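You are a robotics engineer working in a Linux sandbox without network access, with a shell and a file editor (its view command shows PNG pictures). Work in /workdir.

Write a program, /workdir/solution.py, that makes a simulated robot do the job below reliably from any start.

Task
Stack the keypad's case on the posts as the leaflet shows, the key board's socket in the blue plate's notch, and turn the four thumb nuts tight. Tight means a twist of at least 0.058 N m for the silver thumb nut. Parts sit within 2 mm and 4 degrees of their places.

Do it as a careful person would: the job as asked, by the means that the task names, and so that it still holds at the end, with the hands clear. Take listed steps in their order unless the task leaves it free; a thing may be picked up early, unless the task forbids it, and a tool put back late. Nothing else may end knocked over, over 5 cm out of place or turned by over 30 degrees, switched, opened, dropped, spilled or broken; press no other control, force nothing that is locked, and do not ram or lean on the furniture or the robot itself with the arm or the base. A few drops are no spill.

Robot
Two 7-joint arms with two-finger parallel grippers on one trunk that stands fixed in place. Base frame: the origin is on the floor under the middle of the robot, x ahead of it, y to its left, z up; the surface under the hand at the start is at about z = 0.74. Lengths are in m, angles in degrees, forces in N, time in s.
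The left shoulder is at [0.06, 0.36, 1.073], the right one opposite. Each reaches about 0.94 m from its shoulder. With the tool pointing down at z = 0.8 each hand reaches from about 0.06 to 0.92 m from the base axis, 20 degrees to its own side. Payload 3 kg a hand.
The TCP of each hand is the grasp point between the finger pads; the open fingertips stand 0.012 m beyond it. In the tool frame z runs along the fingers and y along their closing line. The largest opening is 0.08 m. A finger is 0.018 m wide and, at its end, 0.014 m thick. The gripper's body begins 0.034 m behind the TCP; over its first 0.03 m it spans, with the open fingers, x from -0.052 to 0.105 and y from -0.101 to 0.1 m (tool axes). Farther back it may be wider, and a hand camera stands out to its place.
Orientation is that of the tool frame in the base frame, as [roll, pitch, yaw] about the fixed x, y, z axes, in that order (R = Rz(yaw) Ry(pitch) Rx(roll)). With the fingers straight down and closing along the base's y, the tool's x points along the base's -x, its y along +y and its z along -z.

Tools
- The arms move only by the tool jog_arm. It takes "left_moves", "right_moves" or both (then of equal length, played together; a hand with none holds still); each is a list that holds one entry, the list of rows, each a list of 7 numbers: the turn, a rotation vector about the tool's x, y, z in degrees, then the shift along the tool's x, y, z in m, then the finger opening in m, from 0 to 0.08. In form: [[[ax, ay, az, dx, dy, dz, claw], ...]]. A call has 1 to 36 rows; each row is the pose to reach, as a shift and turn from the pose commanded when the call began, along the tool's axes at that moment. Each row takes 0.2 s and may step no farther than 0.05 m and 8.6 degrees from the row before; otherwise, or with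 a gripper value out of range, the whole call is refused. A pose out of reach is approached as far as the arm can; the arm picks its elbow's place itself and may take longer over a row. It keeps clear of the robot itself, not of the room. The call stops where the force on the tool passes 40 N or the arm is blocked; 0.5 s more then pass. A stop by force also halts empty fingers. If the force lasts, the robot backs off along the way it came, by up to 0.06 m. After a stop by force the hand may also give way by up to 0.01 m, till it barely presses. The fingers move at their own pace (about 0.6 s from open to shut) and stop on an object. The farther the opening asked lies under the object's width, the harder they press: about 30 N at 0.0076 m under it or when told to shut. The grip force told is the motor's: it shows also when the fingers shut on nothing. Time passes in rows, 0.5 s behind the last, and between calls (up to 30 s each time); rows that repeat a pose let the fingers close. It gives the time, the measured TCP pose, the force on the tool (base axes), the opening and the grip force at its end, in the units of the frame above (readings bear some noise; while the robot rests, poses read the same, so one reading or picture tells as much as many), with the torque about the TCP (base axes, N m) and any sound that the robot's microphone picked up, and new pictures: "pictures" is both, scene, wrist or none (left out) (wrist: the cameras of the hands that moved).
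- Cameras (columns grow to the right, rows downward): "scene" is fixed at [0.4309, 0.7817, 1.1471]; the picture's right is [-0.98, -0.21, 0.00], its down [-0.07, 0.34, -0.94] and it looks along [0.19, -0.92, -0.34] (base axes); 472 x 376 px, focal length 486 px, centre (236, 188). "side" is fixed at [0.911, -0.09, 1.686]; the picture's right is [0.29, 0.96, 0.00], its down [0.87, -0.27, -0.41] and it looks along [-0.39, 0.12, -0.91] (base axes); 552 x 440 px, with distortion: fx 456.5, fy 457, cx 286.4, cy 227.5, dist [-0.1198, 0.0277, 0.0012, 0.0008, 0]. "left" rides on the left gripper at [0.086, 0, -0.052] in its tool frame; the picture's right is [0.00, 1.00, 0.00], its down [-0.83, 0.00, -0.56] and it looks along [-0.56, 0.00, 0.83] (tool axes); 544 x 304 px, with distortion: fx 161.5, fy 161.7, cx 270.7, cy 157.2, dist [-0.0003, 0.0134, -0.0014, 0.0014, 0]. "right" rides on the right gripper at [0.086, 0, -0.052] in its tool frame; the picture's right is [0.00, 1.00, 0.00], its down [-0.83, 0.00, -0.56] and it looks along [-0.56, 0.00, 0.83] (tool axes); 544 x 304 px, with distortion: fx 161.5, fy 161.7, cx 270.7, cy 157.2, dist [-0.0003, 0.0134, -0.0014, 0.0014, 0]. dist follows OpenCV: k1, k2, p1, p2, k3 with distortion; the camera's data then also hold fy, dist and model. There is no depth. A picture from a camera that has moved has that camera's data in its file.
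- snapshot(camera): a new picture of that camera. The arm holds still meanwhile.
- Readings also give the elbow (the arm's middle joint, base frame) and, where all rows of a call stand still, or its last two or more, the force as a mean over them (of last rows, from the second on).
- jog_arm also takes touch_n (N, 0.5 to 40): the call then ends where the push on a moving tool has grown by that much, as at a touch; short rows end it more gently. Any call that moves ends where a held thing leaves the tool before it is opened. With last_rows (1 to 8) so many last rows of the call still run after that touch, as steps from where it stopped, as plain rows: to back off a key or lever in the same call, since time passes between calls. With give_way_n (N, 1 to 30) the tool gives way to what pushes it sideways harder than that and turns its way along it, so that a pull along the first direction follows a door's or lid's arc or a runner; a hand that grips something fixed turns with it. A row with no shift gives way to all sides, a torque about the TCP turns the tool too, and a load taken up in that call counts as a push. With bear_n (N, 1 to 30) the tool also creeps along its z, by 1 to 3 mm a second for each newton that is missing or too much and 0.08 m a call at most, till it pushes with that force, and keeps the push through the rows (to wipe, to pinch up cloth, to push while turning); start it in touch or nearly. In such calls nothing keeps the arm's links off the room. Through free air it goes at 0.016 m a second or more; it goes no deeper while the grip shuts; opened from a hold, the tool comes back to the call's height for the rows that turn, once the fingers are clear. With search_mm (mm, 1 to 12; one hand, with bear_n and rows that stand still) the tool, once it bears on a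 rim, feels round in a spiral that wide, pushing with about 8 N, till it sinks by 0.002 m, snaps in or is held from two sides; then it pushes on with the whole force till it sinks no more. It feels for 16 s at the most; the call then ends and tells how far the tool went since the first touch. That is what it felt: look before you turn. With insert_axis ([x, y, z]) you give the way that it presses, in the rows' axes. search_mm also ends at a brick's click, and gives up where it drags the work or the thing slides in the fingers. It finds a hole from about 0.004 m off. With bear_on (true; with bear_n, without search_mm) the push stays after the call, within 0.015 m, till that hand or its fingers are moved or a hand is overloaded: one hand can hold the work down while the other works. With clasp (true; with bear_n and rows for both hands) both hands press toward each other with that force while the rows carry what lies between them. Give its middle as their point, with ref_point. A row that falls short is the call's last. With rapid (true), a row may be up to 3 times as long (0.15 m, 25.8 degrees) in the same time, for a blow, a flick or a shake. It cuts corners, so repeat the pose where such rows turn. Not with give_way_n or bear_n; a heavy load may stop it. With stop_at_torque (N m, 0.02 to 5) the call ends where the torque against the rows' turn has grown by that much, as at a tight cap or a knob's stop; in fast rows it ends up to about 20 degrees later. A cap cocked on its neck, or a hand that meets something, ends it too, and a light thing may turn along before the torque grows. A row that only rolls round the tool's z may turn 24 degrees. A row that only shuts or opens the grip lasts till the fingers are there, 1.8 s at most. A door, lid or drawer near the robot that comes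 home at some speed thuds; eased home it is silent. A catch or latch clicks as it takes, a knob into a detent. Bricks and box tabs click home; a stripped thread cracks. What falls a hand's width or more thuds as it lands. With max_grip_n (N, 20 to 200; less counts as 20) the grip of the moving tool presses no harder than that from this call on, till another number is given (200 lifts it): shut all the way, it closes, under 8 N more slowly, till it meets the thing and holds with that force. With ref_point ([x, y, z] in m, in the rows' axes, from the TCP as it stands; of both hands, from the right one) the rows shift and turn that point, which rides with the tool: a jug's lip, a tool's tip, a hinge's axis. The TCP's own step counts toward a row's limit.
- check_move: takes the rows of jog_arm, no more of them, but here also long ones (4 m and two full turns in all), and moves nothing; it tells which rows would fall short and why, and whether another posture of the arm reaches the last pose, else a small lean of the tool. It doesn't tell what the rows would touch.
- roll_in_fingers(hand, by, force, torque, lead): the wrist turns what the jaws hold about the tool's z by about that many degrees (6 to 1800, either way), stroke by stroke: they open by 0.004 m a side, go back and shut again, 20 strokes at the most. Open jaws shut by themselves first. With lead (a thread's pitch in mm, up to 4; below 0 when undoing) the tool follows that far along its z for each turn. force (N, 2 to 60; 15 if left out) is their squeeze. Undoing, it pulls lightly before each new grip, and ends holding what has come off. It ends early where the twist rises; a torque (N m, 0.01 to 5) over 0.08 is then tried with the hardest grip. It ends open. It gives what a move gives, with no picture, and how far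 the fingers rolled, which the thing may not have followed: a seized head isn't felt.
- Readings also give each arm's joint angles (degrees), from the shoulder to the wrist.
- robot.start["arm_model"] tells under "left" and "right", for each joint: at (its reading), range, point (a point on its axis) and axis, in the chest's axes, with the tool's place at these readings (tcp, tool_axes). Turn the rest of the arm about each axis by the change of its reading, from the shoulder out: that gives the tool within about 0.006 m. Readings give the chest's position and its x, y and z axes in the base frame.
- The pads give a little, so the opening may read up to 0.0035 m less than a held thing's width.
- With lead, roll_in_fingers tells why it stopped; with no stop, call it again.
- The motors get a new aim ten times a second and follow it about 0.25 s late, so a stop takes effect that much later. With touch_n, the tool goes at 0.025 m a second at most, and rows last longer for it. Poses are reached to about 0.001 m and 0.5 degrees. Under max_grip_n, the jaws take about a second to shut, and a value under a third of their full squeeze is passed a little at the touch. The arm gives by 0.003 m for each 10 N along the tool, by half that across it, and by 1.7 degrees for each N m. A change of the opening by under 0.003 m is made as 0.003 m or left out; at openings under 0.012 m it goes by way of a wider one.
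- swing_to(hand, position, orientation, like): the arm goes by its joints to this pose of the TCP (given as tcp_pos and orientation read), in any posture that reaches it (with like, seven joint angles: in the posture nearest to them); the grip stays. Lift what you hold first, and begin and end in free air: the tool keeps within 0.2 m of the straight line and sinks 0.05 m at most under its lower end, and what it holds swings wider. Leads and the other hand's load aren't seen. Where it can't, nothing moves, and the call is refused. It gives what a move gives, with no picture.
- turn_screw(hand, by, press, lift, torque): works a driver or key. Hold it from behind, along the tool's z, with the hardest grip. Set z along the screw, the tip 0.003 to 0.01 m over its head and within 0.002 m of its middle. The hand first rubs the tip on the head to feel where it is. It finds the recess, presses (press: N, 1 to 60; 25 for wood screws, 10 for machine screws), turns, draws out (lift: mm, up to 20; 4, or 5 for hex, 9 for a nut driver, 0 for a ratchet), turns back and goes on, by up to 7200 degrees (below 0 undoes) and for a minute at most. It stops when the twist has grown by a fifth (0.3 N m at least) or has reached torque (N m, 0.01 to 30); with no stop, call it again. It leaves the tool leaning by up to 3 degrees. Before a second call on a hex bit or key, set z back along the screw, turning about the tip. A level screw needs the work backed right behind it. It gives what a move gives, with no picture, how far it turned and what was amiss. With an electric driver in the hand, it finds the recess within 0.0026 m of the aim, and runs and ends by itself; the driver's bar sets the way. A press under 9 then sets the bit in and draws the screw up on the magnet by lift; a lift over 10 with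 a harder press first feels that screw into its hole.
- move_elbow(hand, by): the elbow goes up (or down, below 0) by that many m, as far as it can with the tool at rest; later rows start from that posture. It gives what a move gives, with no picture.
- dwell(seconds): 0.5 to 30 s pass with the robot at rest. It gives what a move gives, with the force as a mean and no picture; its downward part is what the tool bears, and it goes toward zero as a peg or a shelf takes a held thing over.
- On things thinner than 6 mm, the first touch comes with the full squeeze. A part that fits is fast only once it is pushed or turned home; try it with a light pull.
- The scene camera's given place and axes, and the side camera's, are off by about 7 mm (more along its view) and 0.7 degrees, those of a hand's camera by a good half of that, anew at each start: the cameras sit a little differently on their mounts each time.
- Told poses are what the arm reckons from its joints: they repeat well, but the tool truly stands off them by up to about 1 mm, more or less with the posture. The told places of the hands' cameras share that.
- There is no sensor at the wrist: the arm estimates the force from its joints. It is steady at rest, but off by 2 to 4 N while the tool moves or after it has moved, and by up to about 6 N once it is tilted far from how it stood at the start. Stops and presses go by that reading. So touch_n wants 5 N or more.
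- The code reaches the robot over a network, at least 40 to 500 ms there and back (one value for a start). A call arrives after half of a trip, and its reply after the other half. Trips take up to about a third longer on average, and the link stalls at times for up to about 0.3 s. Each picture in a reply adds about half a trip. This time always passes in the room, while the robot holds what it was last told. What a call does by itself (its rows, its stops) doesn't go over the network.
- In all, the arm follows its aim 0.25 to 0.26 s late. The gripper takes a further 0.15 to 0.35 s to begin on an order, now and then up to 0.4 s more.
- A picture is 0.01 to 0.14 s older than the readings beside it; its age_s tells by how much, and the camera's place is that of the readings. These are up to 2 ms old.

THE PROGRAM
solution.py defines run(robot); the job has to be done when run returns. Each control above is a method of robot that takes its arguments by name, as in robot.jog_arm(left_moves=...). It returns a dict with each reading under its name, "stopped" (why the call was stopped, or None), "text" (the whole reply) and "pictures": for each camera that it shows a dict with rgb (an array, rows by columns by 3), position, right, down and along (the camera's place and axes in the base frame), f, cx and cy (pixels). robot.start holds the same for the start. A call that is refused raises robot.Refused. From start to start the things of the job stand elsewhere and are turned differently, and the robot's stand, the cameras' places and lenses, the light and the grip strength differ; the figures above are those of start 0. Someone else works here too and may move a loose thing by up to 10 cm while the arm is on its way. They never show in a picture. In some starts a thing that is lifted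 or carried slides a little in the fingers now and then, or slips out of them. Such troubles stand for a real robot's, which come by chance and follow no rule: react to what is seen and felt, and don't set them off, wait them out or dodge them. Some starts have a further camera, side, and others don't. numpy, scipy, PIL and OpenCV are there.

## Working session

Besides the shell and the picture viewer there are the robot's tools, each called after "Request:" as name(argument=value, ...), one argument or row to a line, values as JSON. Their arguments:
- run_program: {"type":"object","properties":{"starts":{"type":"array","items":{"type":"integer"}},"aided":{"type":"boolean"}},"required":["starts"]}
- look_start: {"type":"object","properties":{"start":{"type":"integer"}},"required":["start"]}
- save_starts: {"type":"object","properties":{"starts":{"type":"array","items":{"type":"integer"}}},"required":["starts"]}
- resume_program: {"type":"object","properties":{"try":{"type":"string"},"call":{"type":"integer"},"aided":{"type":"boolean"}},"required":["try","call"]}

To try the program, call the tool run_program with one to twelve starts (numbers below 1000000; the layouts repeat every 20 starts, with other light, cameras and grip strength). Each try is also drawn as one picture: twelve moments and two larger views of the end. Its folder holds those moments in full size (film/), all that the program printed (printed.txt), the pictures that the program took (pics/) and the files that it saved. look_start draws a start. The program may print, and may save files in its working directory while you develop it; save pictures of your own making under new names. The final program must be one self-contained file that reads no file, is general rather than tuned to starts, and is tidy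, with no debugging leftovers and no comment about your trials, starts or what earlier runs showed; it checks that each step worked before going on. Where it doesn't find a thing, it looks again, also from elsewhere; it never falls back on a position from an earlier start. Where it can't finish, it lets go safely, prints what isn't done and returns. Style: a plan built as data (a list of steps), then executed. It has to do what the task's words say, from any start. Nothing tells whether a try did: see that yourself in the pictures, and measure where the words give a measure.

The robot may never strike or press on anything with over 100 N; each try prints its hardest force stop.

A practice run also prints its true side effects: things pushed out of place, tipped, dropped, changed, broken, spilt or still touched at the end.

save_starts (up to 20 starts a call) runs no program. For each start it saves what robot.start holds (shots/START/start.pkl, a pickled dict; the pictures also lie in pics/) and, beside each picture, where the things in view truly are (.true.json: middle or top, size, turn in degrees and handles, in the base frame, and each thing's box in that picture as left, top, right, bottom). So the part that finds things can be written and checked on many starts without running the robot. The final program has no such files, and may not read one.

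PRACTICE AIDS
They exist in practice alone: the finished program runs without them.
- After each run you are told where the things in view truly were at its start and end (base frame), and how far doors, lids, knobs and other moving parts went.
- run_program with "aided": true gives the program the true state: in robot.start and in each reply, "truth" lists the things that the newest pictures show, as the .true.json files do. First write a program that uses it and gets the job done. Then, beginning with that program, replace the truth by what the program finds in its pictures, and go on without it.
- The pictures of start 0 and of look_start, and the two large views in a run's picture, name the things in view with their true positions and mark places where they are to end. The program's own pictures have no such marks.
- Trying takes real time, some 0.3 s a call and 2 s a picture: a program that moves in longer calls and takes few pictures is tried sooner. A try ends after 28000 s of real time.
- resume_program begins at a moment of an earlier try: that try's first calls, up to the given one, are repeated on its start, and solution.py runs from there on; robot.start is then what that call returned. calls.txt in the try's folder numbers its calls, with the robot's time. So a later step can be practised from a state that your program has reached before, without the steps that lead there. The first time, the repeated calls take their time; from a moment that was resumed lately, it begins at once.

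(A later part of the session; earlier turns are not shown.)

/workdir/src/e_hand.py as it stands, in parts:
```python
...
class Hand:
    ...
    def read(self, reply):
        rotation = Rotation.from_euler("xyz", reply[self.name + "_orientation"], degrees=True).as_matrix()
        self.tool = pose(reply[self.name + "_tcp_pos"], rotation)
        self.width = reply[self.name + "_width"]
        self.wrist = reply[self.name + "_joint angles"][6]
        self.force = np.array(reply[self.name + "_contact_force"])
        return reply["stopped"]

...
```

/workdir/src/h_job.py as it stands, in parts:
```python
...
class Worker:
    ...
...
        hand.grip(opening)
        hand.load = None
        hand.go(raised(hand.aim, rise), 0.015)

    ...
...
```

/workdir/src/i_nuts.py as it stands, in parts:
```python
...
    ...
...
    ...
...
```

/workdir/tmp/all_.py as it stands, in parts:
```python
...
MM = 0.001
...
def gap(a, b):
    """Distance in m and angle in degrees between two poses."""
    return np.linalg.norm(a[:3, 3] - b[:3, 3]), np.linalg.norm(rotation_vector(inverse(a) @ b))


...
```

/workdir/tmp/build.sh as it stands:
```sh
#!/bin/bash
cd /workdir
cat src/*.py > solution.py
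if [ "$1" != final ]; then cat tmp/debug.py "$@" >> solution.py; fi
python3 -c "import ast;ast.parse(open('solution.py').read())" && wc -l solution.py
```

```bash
            raise Trouble(f"the {hand.name} hand cannot reach {np.round(point, 3)}")
        tips = np.concatenate([box_points(*b, spacing=1) for b in finger_boxes(opening)])
        lowest = apply(moved(tool, (0, 0, 0)), tips)[:, 2].min() - 0.5 * MM
        contact = moved(tool, point - lowest * UP)
        if gap(hand.aim, contact)[0] > 0.012 or hand.claw != opening:
            self.travel(hand, raised(contact, 0.04), opening)
            hand.go(raised(contact, 0.013), 0.01)
        hand.feel(raised(contact, -0.014), force, 2 * MM)
        height = hand.tool[2, 3] + lowest
        hand.go(at_height(contact, hand.tool[2, 3] + 6 * MM))
        return height

    def grid(self, height, step):
        return Overhead(apply(self.bench.frame, (-0.04, 0, height)), (0.26, 0.42), step)

    def survey_targets(self):
        """Points all over the kit, each with the hand that looks at it."""
        return [(hand, apply(self.bench.frame, (x, hand.side * y, 0))) for hand in self.hands
                for x, y in ((-0.1, 0.08), (-0.1, 0.23), (0.07, 0.23), (0.07, 0.08))]

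    def pick(self, thing, grip, place):
        """From right above the thing: lowers the open fingers round it and shuts them."""
        hand, tool = grip.hand, place @ grip.pinch
        hand.go(raised(tool, 14 * MM))
        if hand.feel(tool, step=3 * MM) > 1.8 * MM:
            raise Trouble(f"the fingers met something on their way down round the {thing.name}")
        width = hand.grip(grip.tight)
        if not max(grip.tight + 0.5 * MM, grip.width - 4.5 * MM) < width < grip.width + 2 * MM:
            raise Trouble(f"the fingers closed to {width / MM:.1f} mm at the {thing.name}")
        hand.load, hand.held, hand.taken_from = thing, inverse(hand.tool) @ place, place
        hand.held[1, 3] = inverse(grip.pinch)[1, 3]

    def carry(self, hand, place):
        self.travel(hand, place @ inverse(hand.held))
        if not hand.holds():
            raise Trouble(f"the {hand.load.name} has left the fingers")

    def release(self, hand, opening, rise=0.025):
        hand.grip(opening)
        hand.load = None
        hand.go(raised(hand.aim, rise), 0.015)

    def put_down(self, grip):
        self.carry(grip.hand, raised(grip.goal, 0.016))
        grip.hand.feel(grip.goal @ inverse(grip.hand.held), step=3 * MM)
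        self.hint = grip.goal[:3, 3]
        self.release(grip.hand, grip.loose)

    def put_back(self, hand):
        """Sets down what the hand still holds, where it came from if that can be reached."""
        try:
            hand.go(raised(hand.aim, 0.012), 0.01)
            self.carry(hand, raised(hand.taken_from, 0.02))
        except (Trouble, self.robot.Refused) as trouble:
            print(f"While putting the {hand.load.name} back: {trouble}")
        if hand.holds():
            hand.feel(raised(hand.aim, hand.taken_from[2, 3] - (hand.tool @ hand.held)[2, 3] - 1 * MM), step=3 * MM)

    def recover(self):
        """Puts down what is still held, lets go and lifts the hands clear."""
        for hand in self.hands:
            if hand.load:
                hand.grip(hand.claw)
                if hand.holds():
                    self.put_back(hand)
                self.hint, hand.load = (hand.tool @ hand.held)[:3, 3], None
            if hand.holds():
                hand.grip(hand.width + 6 * MM)
            if hand.aim[2, 3] < TABLE + 0.09:
                hand.play(hand.line(hand.aim, at_height(hand.aim, TABLE + 0.09), 0.015))

    def clear_hands(self):
        for hand in self.hands:
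            self.park(hand)


# ---------------------------------------------------------------- getting ready, and stacking the case

class Stacker(Worker):

    def hiders(self, part):
        return [(place, b) for other, place in self.bench.places.items() if other is not part for b in other.boxes]

    def recognise(self, part, views, guesses=()):
        """The part's pose in the views, or None; it is sought near the guesses first and then everywhere."""
        hiders = self.hiders(part)
        found = fit_any(part, guesses, views, hiders)
        if not found.good:
            found = search_views(part, views, self.grid(0.009, 3 * MM), self.bench.in_range, hiders)
        place = found.place
        if not found.good or place[2, 2] < 0.5 or not -0.014 < place[2, 3] - self.bench.frame[2, 3] < 0.05:
            return None
        return facing(place, guesses[0] if guesses else self.bench.frame)

    def locate(self, part):
        """Where a part lies. If that is not known, looks where it was lost and then all over the kit."""
        targets = self.survey_targets()
        if self.hint is not None:
            lost = np.r_[self.hint[:2], self.bench.frame[2, 3]]
            targets = [(self.nearest_hand(lost), lost)] + sorted(targets, key=lambda target: np.linalg.norm(target[1] - lost))
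        for hand, target in targets:
            if part in self.bench.places:
                break
            views = [self.look_at(hand, target, (yaw + 25 * self.attempt % 50) * hand.side, 10, 0.13) for yaw in (-15, -105)]
            place = self.recognise(part, views)
            if place is not None:
                self.bench.places[part] = place
        if part not in self.bench.places:
            raise Trouble(f"the {part.name} is not to be seen")
        return self.bench.places[part]

    def find_kit(self):
        """Finds the plates from high above, and the nest among them."""
        views = []
        for hand in self.hands:
            hand.go(tool_pose((0.5 + 0.04 * (self.attempt % 4), (0.19 + 0.03 * (self.attempt % 3)) * hand.side, 1.02)), 0.04)
            views.append(hand.look())
        grid = Overhead(np.array([0.62, 0, TABLE + 0.02]), (0.32, 0.48), 3 * MM)

        def best(shape, allowed):
            fits = [(score, fit(shape, place, [view], play=(8, 8, 1, 1, 1, 8), reaches=(4, 3, 2)))
                    for view in views for score, place in likely_places(shape, view, grid, allowed)]
            fits = [(score ** 0.25 * found.merit, found.place) for score, found in fits if found.good]
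            return max(fits, key=lambda entry: entry[0])[1] if fits else None

        places = {part: place for part in PLATES if (place := best(part, lambda points: 1)) is not None}
        if len(places) < 5:
            raise Trouble("the plates are not to be seen")

        def among_plates(points):
            distances = np.array([np.linalg.norm(points - place[:3, 3], axis=-1) for place in places.values()])
            return (distances.min(axis=0) > 0.06) & (np.sum(distances < 0.29, axis=0) >= len(places) - 1)

        nest = best(NEST, among_plates)
        if nest is None:
            raise Trouble("the nest is not to be seen")
        self.bench = Bench(at_height(level(facing(nest, np.eye(4))), TABLE + BOARD_THICKNESS))
        self.bench.places = {**places, BRASS: self.bench.frame}

    def prepare(self, side):
        """Feels the kit's height, calibrates the hand's camera on the plates nearest to it and measures the nest."""
        hand, bench = self.hands[side], self.bench
        middle = apply(bench.frame, (0, 0.015 * hand.side, BRASS.thickness))
        height = np.median([self.touch(hand, middle) for _ in range(3)]) - BRASS.thickness
        if abs(height - bench.frame[2, 3]) > 0.01:
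            raise Trouble("the brass plate is not felt where it was seen")
        bench.frame = raised(bench.frame, (height - bench.frame[2, 3]) / (1 + side))
        plates = sorted((part for part in PLATES if part in bench.places), key=lambda part: np.linalg.norm(bench.places[part][:3, 3] - hand.shoulder))
        near = plates[self.attempt % 2:][:2]
        target = np.mean([bench.places[part][:3, 3] for part in near], axis=0)
        views = [self.look_at(hand, target, (yaw - 7 * self.attempt) * hand.side, pitch, distance)
                 for yaw, pitch, distance in ((55, 0, 0.07), (-15, 0, 0.07), (-90, 20, 0.1), (-90, 0, 0.05), (-175, 0, 0.07))]
        calibrate(hand, views, {part: at_height(level(bench.places[part]), height + RAIL_TOP) for part in near})
        views = [self.look_at(hand, bench.frame[:3, 3], yaw * hand.side, 0, 0.08) for yaw in (-20, -90)]
        nest = fit(NEST, bench.frame, views, play=(8, 8, 0.5, 0.3, 0.3, 3))
        if not nest.good:
            raise Trouble("the nest is not to be seen from close by")
        bench.frame = at_height(level(nest.place), bench.frame[2, 3])
        bench.places[BRASS] = self.stack[hand] = at_height(bench.frame, height)

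    def survey(self):
        views = [self.look_at(hand, target, 0, 20, 0.13) for hand, target in self.survey_targets()]
        for part in PLATES + [KEY_BOARD, FOAM]:
            guesses = [self.bench.places.pop(part)] if part in self.bench.places else []
            place = self.recognise(part, views, guesses)
            if place is not None:
                self.bench.places[part] = place
        self.bench.nuts = [place for score, place in self.spot_nuts(views, 6) if score > 0.35]

    def spot_nuts(self, views, count):
        """The likeliest poses of loose nuts in the views, on the table, the board or the case, each with its score."""
        bench = self.bench
        floors = [(-BOARD_THICKNESS, lambda points: bench.in_range(points) & ~bench.on_board(points, -3 * MM), bench.solids()),
                  (0.0, lambda points: bench.on_board(points, 3 * MM), bench.solids())]
        if RED in bench.places and bench.places[RED][2, 3] > bench.frame[2, 3] + CASE_TOP / 2:
            above = [(frame, b) for frame, b in bench.solids() if apply(frame, b[0] + b[1])[2] > bench.frame[2, 3] + CASE_TOP + 3 * MM]
            floors.append((CASE_TOP, lambda points: box_distance(apply(inverse(bench.frame), points.reshape(-1, 3)), [box((-25, 25), (-54, 54), (0, 60))])
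                           .reshape(points.shape[:2]) < 0, above))
        spots = [(score, point - 10 * MM * UP) for height, allowed, solids in floors
                 for score, point in round_spots(views, self.grid(height + 10 * MM, 1 * MM), allowed, solids, count)]
        sights = [NutSight(view, bench.solids()) for view in views]
        rated = [(score, *nut_near(sights, spot, 6 * MM)) for score, spot in sorted(spots, key=lambda entry: -entry[0])[:count]]
        nuts = []
        for _, score, place in sorted(rated, key=lambda entry: -entry[0] - entry[1]):
            if all(gap(place, other)[0] > 13 * MM for _, other in nuts):
                nuts.append((score, place))
        return nuts

    def seat(self, part, hand):
        return self.stack[hand] @ shift(z=LAYERS[part] * MM)

    def misfit(self, part, place, hand):
        """How far a part is from its seat: aside in m, turned in degrees, and the heights of its two ends in m."""
        local = facing(inverse(self.seat(part, hand)) @ place, np.eye(4))
        heights = apply(local, np.c_[rectangle(*part.size[:2]), np.zeros(4)])[:, 2]
        return np.linalg.norm(local[:2, 3]), abs(heading(local[:3, 0])), {1: heights[:2].max(), -1: heights[2:].max()}

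    def plan_grip(self, part, place, hands):
        """A grip that takes the part to its seat or, failing that, to free rails where it can be taken anew."""
        ways, rests = [np.eye(4), turn("z", 180)], self.bench.rests(part)

        def to_seat(grip, hand):
            return [(0, grip.above(self.seat(part, hand) @ way, part)) for way in ways[:1 if part.mark else 2]]

        def to_rails(grip, hand):
            return [(10 * gap(rest, place)[0] + 3 * (rest[0, 3] > self.bench.frame[0, 3] + 0.05), raised(rest @ way, 1.5 * MM))
                    for rest in rests for way in ways]

        for goals in (to_seat, to_rails):
            grip = choose_grip(self.bench, hands, flat_grips(part), place, goals, part, self.luck)
            if grip:
                return grip
        raise Trouble(f"there is no clear grip on the {part.name}")

    def right_way_round(self, hand, part, place, views):
        """Reads the part's mark, looking from more sides until it is plain."""
        yaws = sorted(heading(place[:3, 0]) + np.array([90, -90, 0, 180]), key=lambda yaw: abs(wrap(yaw - hand.middle_yaw(place))))
        evidence = mark_evidence(part, place, views, self.hiders(part))
        for yaw in yaws:
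            if abs(evidence) >= 1.9:
                break
            evidence += mark_evidence(part, place, [self.look_at(hand, place[:3, 3], yaw, 20, 0.08)], self.hiders(part))
        if abs(evidence) < 0.9:
            raise Trouble(f"cannot tell which way round the {part.name} lies")
        return place if evidence > 0 else place @ turn("z", 180)

    def fetch(self, part):
        """Looks closely at a part, picks it up and tells the grip."""
        place = self.locate(part)
        self.hint = place[:3, 3]
        try:
            hand = self.plan_grip(part, place, self.hands).hand
        except Trouble:
            hand = self.nearest_hand(place[:3, 3])
        yaw = min(heading(place[:3, 0]) + np.array([90, -90]), key=lambda yaw: abs(wrap(yaw - hand.middle_yaw(place))))
        views = [self.look_at(hand, place[:3, 3], yaw + turned, pitch, 0.07) for turned, pitch in ((60 * hand.side, 0), (0, 10))]
        place = self.recognise(part, views, [self.bench.places.pop(part)])
        if place is None:
            raise Trouble(f"the {part.name} is no longer where it was")
        self.bench.places[part] = place
        if part.mark:
            place = self.bench.places[part] = self.right_way_round(hand, part, place, views)
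        grip = self.plan_grip(part, place, [hand])
        self.travel(hand, raised(place @ grip.pinch, 0.035), grip.wide)
        views.append(hand.look())
        del self.bench.places[part]
        last, joint = (fit(part, place, some, self.hiders(part), play=(2, 2, 0.5, 0.5, 0.5, 2), reaches=(5, 3, 2)) for some in (views[-1:], views))
        if not last.good or gap(last.place, place)[0] > 3 * MM:
            raise Trouble(f"the {part.name} has moved")
        self.pick(part, grip, joint.place)
        on_posts = np.linalg.norm((place - self.bench.frame)[:2, 3]) < 0.07
        hand.go(pose(place[:3, 2] * (0.03 if on_posts else 0.01)) @ hand.aim, 0.008)
        return grip

    def see_load(self, hand, play):
        """Measures how the part sits in the fingers. The pad is too plain to be sure of, and is squared up later."""
        view, part = hand.look(), hand.load
        found = fit(part, view.tool @ hand.held, [view], play=play, reaches=(6, 4, 2, 2))
        if part is not FOAM and found.support < 0.7:
            guesses = [view.tool @ shift(x) @ turn("y", pivot) @ hand.held for x in (0, 8 * MM, -8 * MM) for pivot in (0, 12, -12)]
            found = max(found, fit_any(part, guesses, [view]), key=lambda f: f.merit)
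        if found.good:
            hand.held = inverse(view.tool) @ found.place
        elif part is not FOAM:
            raise Trouble(f"the {part.name} is not seen in the fingers")

    def lower_onto_posts(self, grip):
        hand, part = grip.hand, grip.hand.load
        seat = facing(self.seat(part, hand), grip.goal)
        over = raised(seat, 5 * MM if part is FOAM else POST_TOP - LAYERS[part] * MM)
        self.carry(hand, raised(over, 0.018))
        for x, y in ((0, 0), (0, 1.3), (0, -1.3), (1.3, 0), (-1.3, 0), (0, 2.6), (0, -2.6), (1.3, 1.3), (-1.3, -1.3), (1.3, -1.3), (-1.3, 1.3)):
            self.see_load(hand, (2, 2, 1, 2, 2, 2))
            aside = shift(x * MM, y * MM)
            hand.go(raised(over, 5 * MM) @ aside @ inverse(hand.held), 0.01)
            grip.pinch = inverse(hand.held)
            short = hand.feel(grip.above(seat, part) @ aside @ grip.pinch, step=3 * MM)
            if not hand.holds():
                raise Trouble(f"the {part.name} has left the fingers")
            if short < 2 * MM or (hand.tool @ hand.held)[2, 3] < over[2, 3] - 6 * MM:
                self.hint = seat[:3, 3]
                return self.release(hand, grip.loose)
            hand.go(raised(over, 7 * MM) @ grip.pinch, 0.01)
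        raise Trouble(f"the {part.name} does not go onto the posts")

    def square_pad(self, hand, place):
        """Gathers the pad into the window, along and then across, with the fingertips just above the plate."""
        seat = self.seat(FOAM, hand)
        for yaw, size, start in ((0, FOAM.size[1], moved(seat, [*place[:2, 3], seat[2, 3]])), (90, FOAM.size[0], seat)):
            pinch = min((tool_pose((0, 0, 16 * MM), yaw + way) for way in (0, 180)), key=lambda pinch: hand.strain(seat @ pinch))
            self.travel(hand, raised(start @ pinch, 0.035), min(0.08, size + 0.026))
            hand.go(raised(start @ pinch, 0.012))
            if hand.feel(start @ pinch, step=3 * MM) < 2 * MM:
                hand.play(hand.line(hand.aim, seat @ pinch, 3 * MM), touch_n=9)
                hand.grip(size)
            self.release(hand, hand.claw + 5 * MM)

    def check_seat(self, hand, part, yaws=(-90, -20)):
        """Looks whether a part lies in its place; squares the pad up, and presses down a plate that hangs on the posts."""
        seat = self.seat(part, hand)
        for _ in range(3):
            views = [self.look_at(hand, seat[:3, 3], yaw * hand.side, 0, 0.06) for yaw in yaws]
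            self.bench.places.pop(part, None)
            place = self.recognise(part, views, [raised(seat, height * MM) for height in (0, 9, 18, 27)])
            if place is None:
                raise Trouble(f"the {part.name} is not seen on the posts")
            self.bench.places[part] = place
            aside, turned, heights = self.misfit(part, place, hand)
            if part is FOAM and aside < 0.025 and turned < 25:
                self.bench.places[part] = seat
                top = apply(seat, FOAM.thickness * UP)
                if aside < 2.5 * MM and self.touch(hand, top, yaw=0, opening=0.04) < top[2] + 1.4 * MM:
                    return
                self.square_pad(hand, place)
            elif aside > 3.5 * MM or turned > 4:
                break
            elif max(heights.values()) < 1.8 * MM:
                self.stack[hand] = at_height(level(place), self.stack[hand][2, 3])
                return
            else:
                for end in sorted(heights, key=lambda end: -heights[end]):
                    self.touch(hand, apply(place, (0, end * 0.043, part.thickness)), 12)
        raise Trouble(f"the {part.name} does not lie in its place")

    def stack_part(self, part):
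        for _ in range(3):
            place = self.locate(part)
            hand = self.nearest_hand(place[:3, 3])
            aside, turned, heights = self.misfit(part, place, hand)
            if aside < 0.025 and turned < 25 if part is FOAM else aside < 4 * MM and max(heights.values()) < 3 * MM:
                return self.check_seat(hand, part)
            grip = self.fetch(part)
            if gap(grip.goal, self.seat(part, grip.hand))[0] < 0.03:
                self.lower_onto_posts(grip)
                return self.check_seat(grip.hand, part)
            self.put_down(grip)
            self.bench.places[part] = raised(grip.goal, -1.5 * MM)
        raise Trouble(f"no grip on the {part.name} reaches the posts")
E
cat > src/i_nuts.py <<'E'


# ---------------------------------------------------------------- the nuts

NUT_HEIGHT = Nut.TOP - Nut.FOOT
THREAD_PITCH = 0.7
TWIST = 0.1     # N m; comfortably over the 0.058 that counts as tight


class Job(Stacker):

    def __init__(self, robot):
        super().__init__(robot)
        self.leads = []         # spots at which a loose nut may lie, the likeliest first

    def post(self, number, hand):
        """The frame in which a post leaves the top of the case."""
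        x, y = POSTS[number]
        return self.stack[hand] @ shift(x * MM, y * MM, CASE_TOP)

    def measure_posts(self):
        for hand in self.hands:
            self.check_seat(hand, RED, (50, -20, -90, -160))
        self.hint = None

    def search_nuts(self):
        """Looks round where a nut was lost, or else all over the kit."""
        if self.hint is None:
            looks = [(hand, target, yaw, 0.1) for hand, target in self.survey_targets() for yaw in (20, -100)]
        else:
            lost = np.r_[self.hint[:2], self.bench.frame[2, 3]]
            looks = [(self.nearest_hand(lost), lost, yaw, 0.11) for yaw in (30, -60, -150)]
        views = [self.look_at(hand, target, (yaw - 20 * (self.attempt % 3)) * hand.side, 10, distance) for hand, target, yaw, distance in looks]
        found = self.spot_nuts(views, 24 if self.hint is None else 10)
        self.leads = [place for score, place in found[:6] if score > (0.1 if self.hint is None else 0.2)]
        self.hint = None

    def inspect_nut(self, lead):
        """The pose of the nut at a lead, seen closely from all round; None if there is none."""
        hand, spot = self.nearest_hand(lead[:3, 3]), lead[:3, 3] - Nut.resting(angle(lead[:3, 2], UP), 0)[:3, 3]
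        self.bench.forget_nut(spot)
        solids = self.bench.solids()
        self.bench.nuts.append(lead)
        views = [self.look_at(hand, spot, yaw * hand.side, pitch, 0.05) for yaw, pitch in ((45, 10), (-25, -15), (-95, 10), (-165, -15))]
        self.bench.forget_nut(spot)
        score, place = nut_near([NutSight(view, solids) for view in views], spot, 14 * MM)
        if score < 0.22:
            return None
        self.bench.nuts.append(place)
        return place

    def next_nut(self):
        for _ in range(3):
            loose = [nut for nut in self.bench.nuts if nut[2, 3] < self.bench.frame[2, 3] + CASE_TOP]
            self.leads += [] if self.hint is not None else loose
            while self.leads:
                place = self.inspect_nut(self.leads.pop(0))
                if place is not None:
                    self.leads = []
                    return place
            self.search_nuts()
        raise Trouble("no loose thumb nut is to be seen")

    def fetch_nut(self, number):
        """Picks up a nut, collar down; one that lies otherwise is first turned over on the board, step by step."""
        def to_post(grip, hand):
            over = self.post(number, hand) @ shift(z=2 * MM - Nut.FOOT)
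            return [(abs(yaw + 90) / 60, over @ turn("z", yaw * hand.side - yaw_and_lean(grip.pinch)[0])) for yaw in (-90, -30, -150)]

        for _ in range(6):
            place = self.next_nut()
            tilt, spots, hands = angle(place[:3, 2], UP), self.bench.bare_spots(place), [self.nearest_hand(place[:3, 3])]
            direct = tilt < 20 and choose_grip(self.bench, hands, nut_grips(place, range(-16, 17, 8), 0.25), place, to_post, place, self.luck)
            grip = direct or choose_grip(self.bench, self.hands, nut_grips(place, range(-32, 49, 8), 0.02), place,
                                         lambda grip, hand: righting_goals(grip, hand, spots, tilt), place, self.luck)
            if not grip:
                raise Trouble("there is no clear grip on the thumb nut")
            self.travel(grip.hand, raised(place @ grip.pinch, 0.03), grip.wide)
            self.bench.forget_nut(place[:3, 3])
            self.hint = place[:3, 3]
            self.pick(Nut, grip, place)
            grip.hand.go(raised(grip.hand.aim, 0.014), 0.007)
            if direct:
                return grip
            self.put_down(grip)
            self.leads = [raised(grip.goal, -1 * MM)]
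            self.bench.nuts.append(self.leads[0])
        raise Trouble("the thumb nut does not come to stand on its collar")

    def hang_nut(self, number, grip):
        """Feels for the post with the nut, and leaves the nut on it."""
        hand = grip.hand
        tip = at_height(grip.goal, self.stack[hand][2, 3] + POST_TOP - Nut.FOOT)
        self.carry(hand, raised(tip, 0.014))
        ring = [np.array([np.cos(turned), np.sin(turned), 0]) for turned in np.radians([90, 270, 0, 180, 45, 225, 135, 315])]
        for aside in [0 * UP] + [radius * MM * way for radius in (1.3, 2.5) for way in ring]:
            over = pose(aside) @ tip @ inverse(hand.held)
            hand.go(raised(over, 3 * MM), 0.006)
            hand.feel(raised(over, -7 * MM), 6, 1.5 * MM)
            if not hand.holds():
                raise Trouble("the thumb nut has left the fingers")
            if hand.tool[2, 3] < over[2, 3] - 1.6 * MM:
                self.hint = tip[:3, 3]
                return self.release(hand, grip.wide, 0.015)
            hand.go(raised(over, 3 * MM))
        raise Trouble("the thumb nut does not go onto its post")

    def nut_gap(self, number, hand):
        """By touch, how far the nut on a post stands off the case; None if the post is bare."""
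        post = self.post(number, hand)
        height = self.touch(hand, post[:3, 3] + (NUT_HEIGHT + 2 * MM) * UP) - post[2, 3] - NUT_HEIGHT
        return height if height > -3 * MM else None

    def turn_nut(self, number, hand, height):
        """Turns the nut until it takes the full twist twice running; the hand is centred anew for each spell."""
        post = self.post(number, hand)
        pinch = post[:3, 3] + (NUT_HEIGHT + 12 * MM - 4.5 * MM) * UP
        self.travel(hand, tool_pose(pinch + (height + 0.02) * UP, -90 * hand.side), 0.026)
        hand.feel(tool_pose(pinch + height * UP, -90 * hand.side), step=3 * MM)
        stops = 0
        for _ in range(9):
            reply = self.robot.roll_in_fingers(hand=hand.name, by=720, torque=TWIST, lead=THREAD_PITCH)
            stopped = hand.read(reply)
            hand.aim, hand.claw = hand.tool, 0.026
            stops = stops + 1 if stopped and "torque asked" in stopped else 0
            if stops == 2 or stopped and not stops:
                break
            height = max(0.0, height - reply["fingers rolled"] / 360 * THREAD_PITCH * MM)
            hand.go(tool_pose(pinch + height * UP, yaw_and_lean(hand.tool)[0]))
        self.release(hand, 0.026, 0.015)
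        if stops < 2:
            raise Trouble(f"the thumb nut does not come tight: {stopped or 'it turns on and on'}")

    def fasten(self, number):
        """Puts a nut on a post unless one is there, turns it tight and feels that it has come down on the case."""
        hand = self.nearest_hand(self.post(number, self.hands[0])[:3, 3])
        height = self.nut_gap(number, hand) if self.attempt else None
        if height is None:
            self.hang_nut(number, self.fetch_nut(number))
            height = self.nut_gap(number, hand)
            if height is None:
                raise Trouble("the thumb nut has not stayed on its post")
        self.hint = None
        self.bench.forget_nut(self.post(number, hand)[:3, 3])
        self.bench.nuts.append(self.post(number, hand) @ shift(z=-Nut.FOOT))
        self.turn_nut(number, hand, height)
        height = self.nut_gap(number, hand)
        if height is None or height > 1.2 * MM:
            raise Trouble("the thumb nut has not come down on the case")
E
python3 - <<'E'
def sub(f,a,b,n=1):
    s=open(f).read(); assert s.count(a)>=1,(f,a); open(f,'w').write(s.replace(a,b,n))
import os; os.chdir('/workdir')
sub('src/e_hand.py','''    def look(self):''','''    def holds(self):
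        return self.width > self.claw + 0.6 * MM + 0.0012 * (self.claw < 0.012)

    def look(self):''')
sub('src/e_hand.py','self.load = self.held = None','self.load = self.held = self.taken_from = None')
sub('src/z_plan.py','''        + [("take the hands''','''        + [("measure the posts", Job.measure_posts)]
        + [(f"put on nut {number + 1} and turn it tight", Job.fasten, number) for number in range(len(POSTS))]
        + [("take the hands''')
s=open('tmp/debug.py').read()
s=s.replace("_wrap(Job, 'recognise'","_wrap(Stacker, 'recognise'").replace("_wrap(Job, 'touch'","_wrap(Worker, 'touch'").replace("_wrap(Job, 'see_load'","_wrap(Stacker, 'see_load'").replace("_wrap(Job, 'pick'","_wrap(Worker, 'pick'")
s=s.replace("pinch {g.pinch[:3,3]*1000} yaw/lean {yaw_and_lean(g.hand.tool)}","pinch {g.pinch[:3,3]*1000} yaw {wrap(yaw_and_lean(g.hand.tool)[0]):.0f} lean {yaw_and_lean(g.hand.tool)[1][:2].round()} goal {_pp(g.goal)}")
s=s.replace("_run = run\n",'''def _nt(P):
    if P is None or not _S['nuts']: return ''
    t = min(_S['nuts'], key=lambda t: np.linalg.norm(t['centre'] - P[:3, 3]))
    return f"true t{t['tilt']} err {(apply(P, (0, 0, -.0022)) - t['centre'])*1000}"
_wrap(globals(), 'nut_near', lambda r, *a: f"{r[0]:.2f} {r[1][:3,3]*1000} tilt {angle(r[1][:3,2],UP):.0f} az {heading(r[1][:3,2]):.0f} {_nt(r[1])}" if _sys._getframe(2).f_code.co_name == 'inspect_nut' else '')
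_wrap(Stacker, 'spot_nuts', lambda r, *a: ' | '.join(f"{s:.2f} {P[:3,3].round(3)*1000} t{angle(P[:3,2],UP):.0f}" for s, P in r[:6]))
_wrap(Job, 'nut_gap', lambda r, *a: 'bare' if r is None else f"{r*1000:.1f}")
_wrap(Job, 'hang_nut', lambda r, *a: 'hung')
_run = run
''')
s=s.replace("    _run(robot)\n",'''    roll = robot.roll_in_fingers
    def roll2(**k):
        r = roll(**k); _note(r); h = k['hand']
        log('roll', k['by'], r.get('fingers rolled'), r.get('strokes'), r['stopped'], np.array(r[h + '_tcp_pos']) * 1000, r[h + '_contact_force'], r[h + '_torque'], 'q7', r[h + '_joint angles'][6])
        return r
    class R:
        def __getattr__(s, n): return roll2 if n == 'roll_in_fingers' else getattr(robot, n)
    _run(R())
''')
open('tmp/debug.py','w').write(s)
E
grep -n "def extra" -A3 runs/008_start13/solution.py; tmp/build.sh
```

```text
52:def extra(o):
53-    return ' | '.join(l for l in o['text'].split('\n') if not l.startswith(('left_','right_','chest','clock')) and 'joints allow' not in l)
54-def run(robot):
55-    A={'l':Arm(robot,'left'),'r':Arm(robot,'right')}
1535 solution.py
```

```bash
cd /workdir && python3 - <<'E'
def sub(f,a,b,n=1):
    s=open(f).read(); assert s.count(a)>=1,(f,a); open(f,'w').write(s.replace(a,b,n))
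sub('src/e_hand.py','self.width > self.claw + 0.6 * MM + 0.0012 * (self.claw < 0.012)','self.width > max(self.claw, 2 * MM) + 0.4 * MM')
E
cat > tmp/t_flip.py <<'E'

def flip_test(job):
    if job.attempt == 0:
        job.hint = None
        known = [n for n in job.bench.nuts if n[2, 2] > 0.9 and n[0, 3] < 0.8]
        job.bench.nuts = []
        job.search_nuts()
        job.bench.nuts = known
        job.leads = [l for l in job.leads if all(gap(l, n)[0] > 0.01 for n in known)]
    grip = job.fetch_nut(0)
    job.put_back(grip.hand); job.release(grip.hand, 0.03)
PLAN = PLAN[:4] + [("flip", flip_test), PLAN[-1]]
ATTEMPTS = 4
E
tmp/build.sh tmp/t_flip.py
```

```text
1548 solution.py
```

Request:
run_program(
  starts=[41,43,45,50],
  aided=true,
)

```text
start 41: the program ran to its end; ended at 327 s after 146 calls; force stops 0; side effects: none; picture: runs/016_start41/film.png
truly, at the start (base frame, m): purple case plate middle [0.568, 0.231, 0.758], turned -90.0 degrees; blue case plate middle [0.652, -0.231, 0.758], turned -90.0 degrees; white key board middle [0.661, 0.1, 0.768], turned 78.0 degrees; teal case plate middle [0.484, -0.231, 0.758], turned -90.0 degrees; green case plate middle [0.652, 0.231, 0.758], turned -90.0 degrees; yellow case plate middle [0.652, -0.089, 0.758], turned -90.0 degrees; orange case plate middle [0.484, 0.231, 0.758], turned -90.0 degrees; red case plate middle [0.568, -0.231, 0.758], turned -90.0 degrees; grey foam pad middle [0.484, 0.104, 0.758], turned -90.0 degrees; silver thumb nut middle [0.465, -0.013, 0.756], turned -46.0 degrees; silver thumb nut middle [0.517, -0.025, 0.756], turned 38.0 degrees; silver thumb nut middle [0.469, -0.099, 0.756], turned -4.0 degrees; silver thumb nut middle [0.421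, -0.144, 0.748], turned 18.0 degrees; leaflet middle [0.814, 0.053, 0.873], turned -89.0 degrees; brass bottom plate middle [0.568, 0.0, 0.767], turned -90.0 degrees; black kit board middle [0.568, 0.0, 0.749], turned -90.0 degrees
truly, at the end (base frame, m): purple case plate middle [0.568, 0.231, 0.758], turned -90.0 degrees; blue case plate middle [0.652, -0.231, 0.758], turned -90.0 degrees; white key board middle [0.661, 0.1, 0.768], turned 78.0 degrees; teal case plate middle [0.484, -0.231, 0.758], turned -90.0 degrees; green case plate middle [0.652, 0.231, 0.758], turned -90.0 degrees; yellow case plate middle [0.652, -0.089, 0.758], turned -90.0 degrees; orange case plate middle [0.484, 0.231, 0.758], turned -90.0 degrees; red case plate middle [0.568, -0.231, 0.758], turned -90.0 degrees; grey foam pad middle [0.484, 0.104, 0.758], turned -90.0 degrees; silver thumb nut middle [0.465, -0.013, 0.756], turned -46.0 degrees; silver thumb nut middle [0.517, -0.025, 0.756], turned 38.0 degrees; silver thumb nut middle [0.469, -0.099, 0.756], turned -4.0 degrees; silver thumb nut middle [0.523, -0.139, 0.756], turned 45.0 degrees; green cable middle [0.438, 0.635, 0.743]; second keyboard half middle [0.648, 0.637, 0.761], turned -90.0 degrees
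Done: the case is stacked and its four nuts are tight.

start 43: the program ran to its end; ended at 383 s after 147 calls; force stops 0; side effects: none; picture: runs/016_start43/film.png
truly, at the start (base frame, m): purple case plate middle [0.718, 0.331, 0.758], turned -90.0 degrees; blue case plate middle [0.802, -0.131, 0.758], turned -90.0 degrees; white key board middle [0.758, 0.214, 0.765], turned 178.0 degrees; teal case plate middle [0.634, -0.131, 0.758], turned -90.0 degrees; green case plate middle [0.802, 0.331, 0.758], turned -90.0 degrees; yellow case plate middle [0.802, 0.011, 0.758], turned -90.0 degrees; orange case plate middle [0.634, 0.331, 0.758], turned -90.0 degrees; red case plate middle [0.718, -0.131, 0.758], turned -90.0 degrees; grey foam pad middle [0.634, 0.204, 0.758], turned -90.0 degrees; silver thumb nut middle [0.67, 0.186, 0.756], turned -101.0 degrees; silver thumb nut middle [0.658, 0.07, 0.756], turned -111.0 degrees; silver thumb nut middle [0.672, -0.008, 0.756], turned 100.0 degrees; silver thumb nut middle [0.586, 0.218, 0.748], turned 85.0 degrees; brass bottom plate middle [0.718, 0.1, 0.767], turned -90.0 degrees; black kit board middle [0.718, 0.1, 0.749], turned -90.0 degrees
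truly, at the end (base frame, m): purple case plate middle [0.718, 0.331, 0.758], turned -90.0 degrees; blue case plate middle [0.802, -0.131, 0.758], turned -90.0 degrees; white key board middle [0.758, 0.214, 0.765], turned 178.0 degrees; teal case plate middle [0.634, -0.131, 0.758], turned -90.0 degrees; green case plate middle [0.802, 0.331, 0.758], turned -90.0 degrees; yellow case plate middle [0.802, 0.011, 0.758], turned -90.0 degrees; orange case plate middle [0.634, 0.331, 0.758], turned -90.0 degrees; red case plate middle [0.718, -0.131, 0.758], turned -90.0 degrees; grey foam pad middle [0.634, 0.204, 0.758], turned -90.0 degrees; silver thumb nut middle [0.67, 0.186, 0.756], turned -101.0 degrees; silver thumb nut middle [0.658, 0.07, 0.756], turned -111.0 degrees; silver thumb nut middle [0.672, -0.008, 0.756], turned 100.0 degrees; silver thumb nut middle [0.673, -0.043, 0.756], turned -132.0 degrees; green cable middle [0.588, 0.735, 0.743]; green plug middle [0.684, 0.685, 0.745], turned -90.0 degrees
Done: the case is stacked and its four nuts are tight.

start 45: the program ran to its end; ended at 1258 s after 555 calls; force stops 0; side effects: none; picture: runs/016_start45/film.png
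truly, at the start (base frame, m): purple case plate middle [0.718, 0.181, 0.758], turned -90.0 degrees; blue case plate middle [0.802, -0.281, 0.758], turned -90.0 degrees; white key board middle [0.767, 0.082, 0.766], turned 179.0 degrees; teal case plate middle [0.634, -0.281, 0.758], turned -90.0 degrees; green case plate middle [0.802, 0.181, 0.758], turned -90.0 degrees; yellow case plate middle [0.802, -0.139, 0.758], turned -90.0 degrees; orange case plate middle [0.634, 0.181, 0.758], turned -90.0 degrees; red case plate middle [0.718, -0.281, 0.758], turned -90.0 degrees; grey foam pad middle [0.634, 0.054, 0.758], turned -90.0 degrees; silver thumb nut middle [0.682, 0.071, 0.756], turned -116.0 degrees; silver thumb nut middle [0.681, 0.03, 0.756], turned 32.0 degrees; silver thumb nut middle [0.58, -0.001, 0.746], turned 102.0 degrees; silver thumb nut middle [0.593, -0.051, 0.746], turned -114.0 degrees; brass bottom plate middle [0.718, -0.05, 0.767], turned -90.0 degrees; black kit board middle [0.718, -0.05, 0.749], turned -90.0 degrees; green plug middle [0.684, 0.535, 0.745], turned -90.0 degrees
truly, at the end (base frame, m): purple case plate middle [0.718, 0.181, 0.758], turned -90.0 degrees; blue case plate middle [0.802, -0.281, 0.758], turned -90.0 degrees; white key board middle [0.767, 0.082, 0.766], turned 179.0 degrees; teal case plate middle [0.634, -0.281, 0.758], turned -90.0 degrees; green case plate middle [0.802, 0.181, 0.758], turned -90.0 degrees; yellow case plate middle [0.802, -0.139, 0.758], turned -90.0 degrees; orange case plate middle [0.634, 0.181, 0.758], turned -90.0 degrees; red case plate middle [0.718, -0.281, 0.758], turned -90.0 degrees; grey foam pad middle [0.634, 0.054, 0.758], turned -90.0 degrees; silver thumb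 nut middle [0.682, 0.071, 0.756], turned -116.0 degrees; silver thumb nut middle [0.681, 0.03, 0.756], turned 32.0 degrees; silver thumb nut middle [0.674, -0.19, 0.756], turned 24.0 degrees; silver thumb nut middle [0.593, -0.051, 0.746], turned -114.0 degrees; brass bottom plate middle [0.718, -0.05, 0.767], turned -90.0 degrees; black kit board middle [0.718, -0.05, 0.749], turned -90.0 degrees; leaflet middle [0.982, -0.079, 0.873], turned -91.0 degrees
Trouble, trying to flip: the thumb nut does not come to stand on its collar
Trouble, trying to flip: the thumb nut does not come to stand on its collar
Trouble, trying to flip: the thumb nut does not come to stand on its collar
Trouble, trying to flip: the thumb nut does not come to stand on its collar
Not done: flip

start 50: the program ran to its end; ended at 1464 s after 552 calls; force stops 0; side effects: none; picture: runs/016_start50/film.png
truly, at the start (base frame, m): purple case plate middle [0.718, 0.231, 0.758], turned -90.0 degrees; blue case plate middle [0.802, -0.231, 0.758], turned -90.0 degrees; white key board middle [0.843, 0.106, 0.759], turned 96.0 degrees; teal case plate middle [0.634, -0.231, 0.758], turned -90.0 degrees; green case plate middle [0.802, 0.231, 0.758], turned -90.0 degrees; yellow case plate middle [0.802, -0.089, 0.758], turned -90.0 degrees; orange case plate middle [0.634, 0.231, 0.758], turned -90.0 degrees; red case plate middle [0.718, -0.231, 0.758], turned -90.0 degrees; grey foam pad middle [0.634, 0.104, 0.758], turned -90.0 degrees; silver thumb nut middle [0.699, 0.095, 0.756], turned 120.0 degrees; silver thumb nut middle [0.634, -0.028, 0.756], turned -90.0 degrees; silver thumb nut middle [0.577, -0.015, 0.746], turned 122.0 degrees; silver thumb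 nut middle [0.82, 0.01, 0.756], turned -139.0 degrees; brass bottom plate middle [0.718, 0.0, 0.767], turned -90.0 degrees; black kit board middle [0.718, 0.0, 0.749], turned -90.0 degrees
truly, at the end (base frame, m): purple case plate middle [0.718, 0.231, 0.758], turned -90.0 degrees; blue case plate middle [0.802, -0.231, 0.758], turned -90.0 degrees; white key board middle [0.843, 0.106, 0.759], turned 96.0 degrees; teal case plate middle [0.634, -0.231, 0.758], turned -90.0 degrees; green case plate middle [0.802, 0.231, 0.758], turned -90.0 degrees; yellow case plate middle [0.802, -0.089, 0.758], turned -90.0 degrees; orange case plate middle [0.634, 0.231, 0.758], turned -90.0 degrees; red case plate middle [0.718, -0.231, 0.758], turned -90.0 degrees; grey foam pad middle [0.634, 0.104, 0.758], turned -90.0 degrees; silver thumb nut middle [0.699, 0.095, 0.756], turned 120.0 degrees; silver thumb nut middle [0.634, -0.028, 0.756], turned -90.0 degrees; silver thumb nut middle [0.673, -0.14, 0.756], turned 84.0 degrees; silver thumb nut middle [0.82, 0.01, 0.756], turned -139.0 degrees; brass bottom plate middle [0.718, 0.0, 0.767], turned -90.0 degrees; black kit board middle [0.718, 0.0, 0.749], turned -90.0 degrees; leaflet middle [0.989, 0.014, 0.873], turned -90.0 degrees
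Trouble, trying to flip: the thumb nut does not come to stand on its collar
Trouble, trying to flip: the thumb nut does not come to stand on its collar
Trouble, trying to flip: the thumb nut does not come to stand on its collar
Trouble, trying to flip: the thumb nut does not come to stand on its collar
Not done: flip
```

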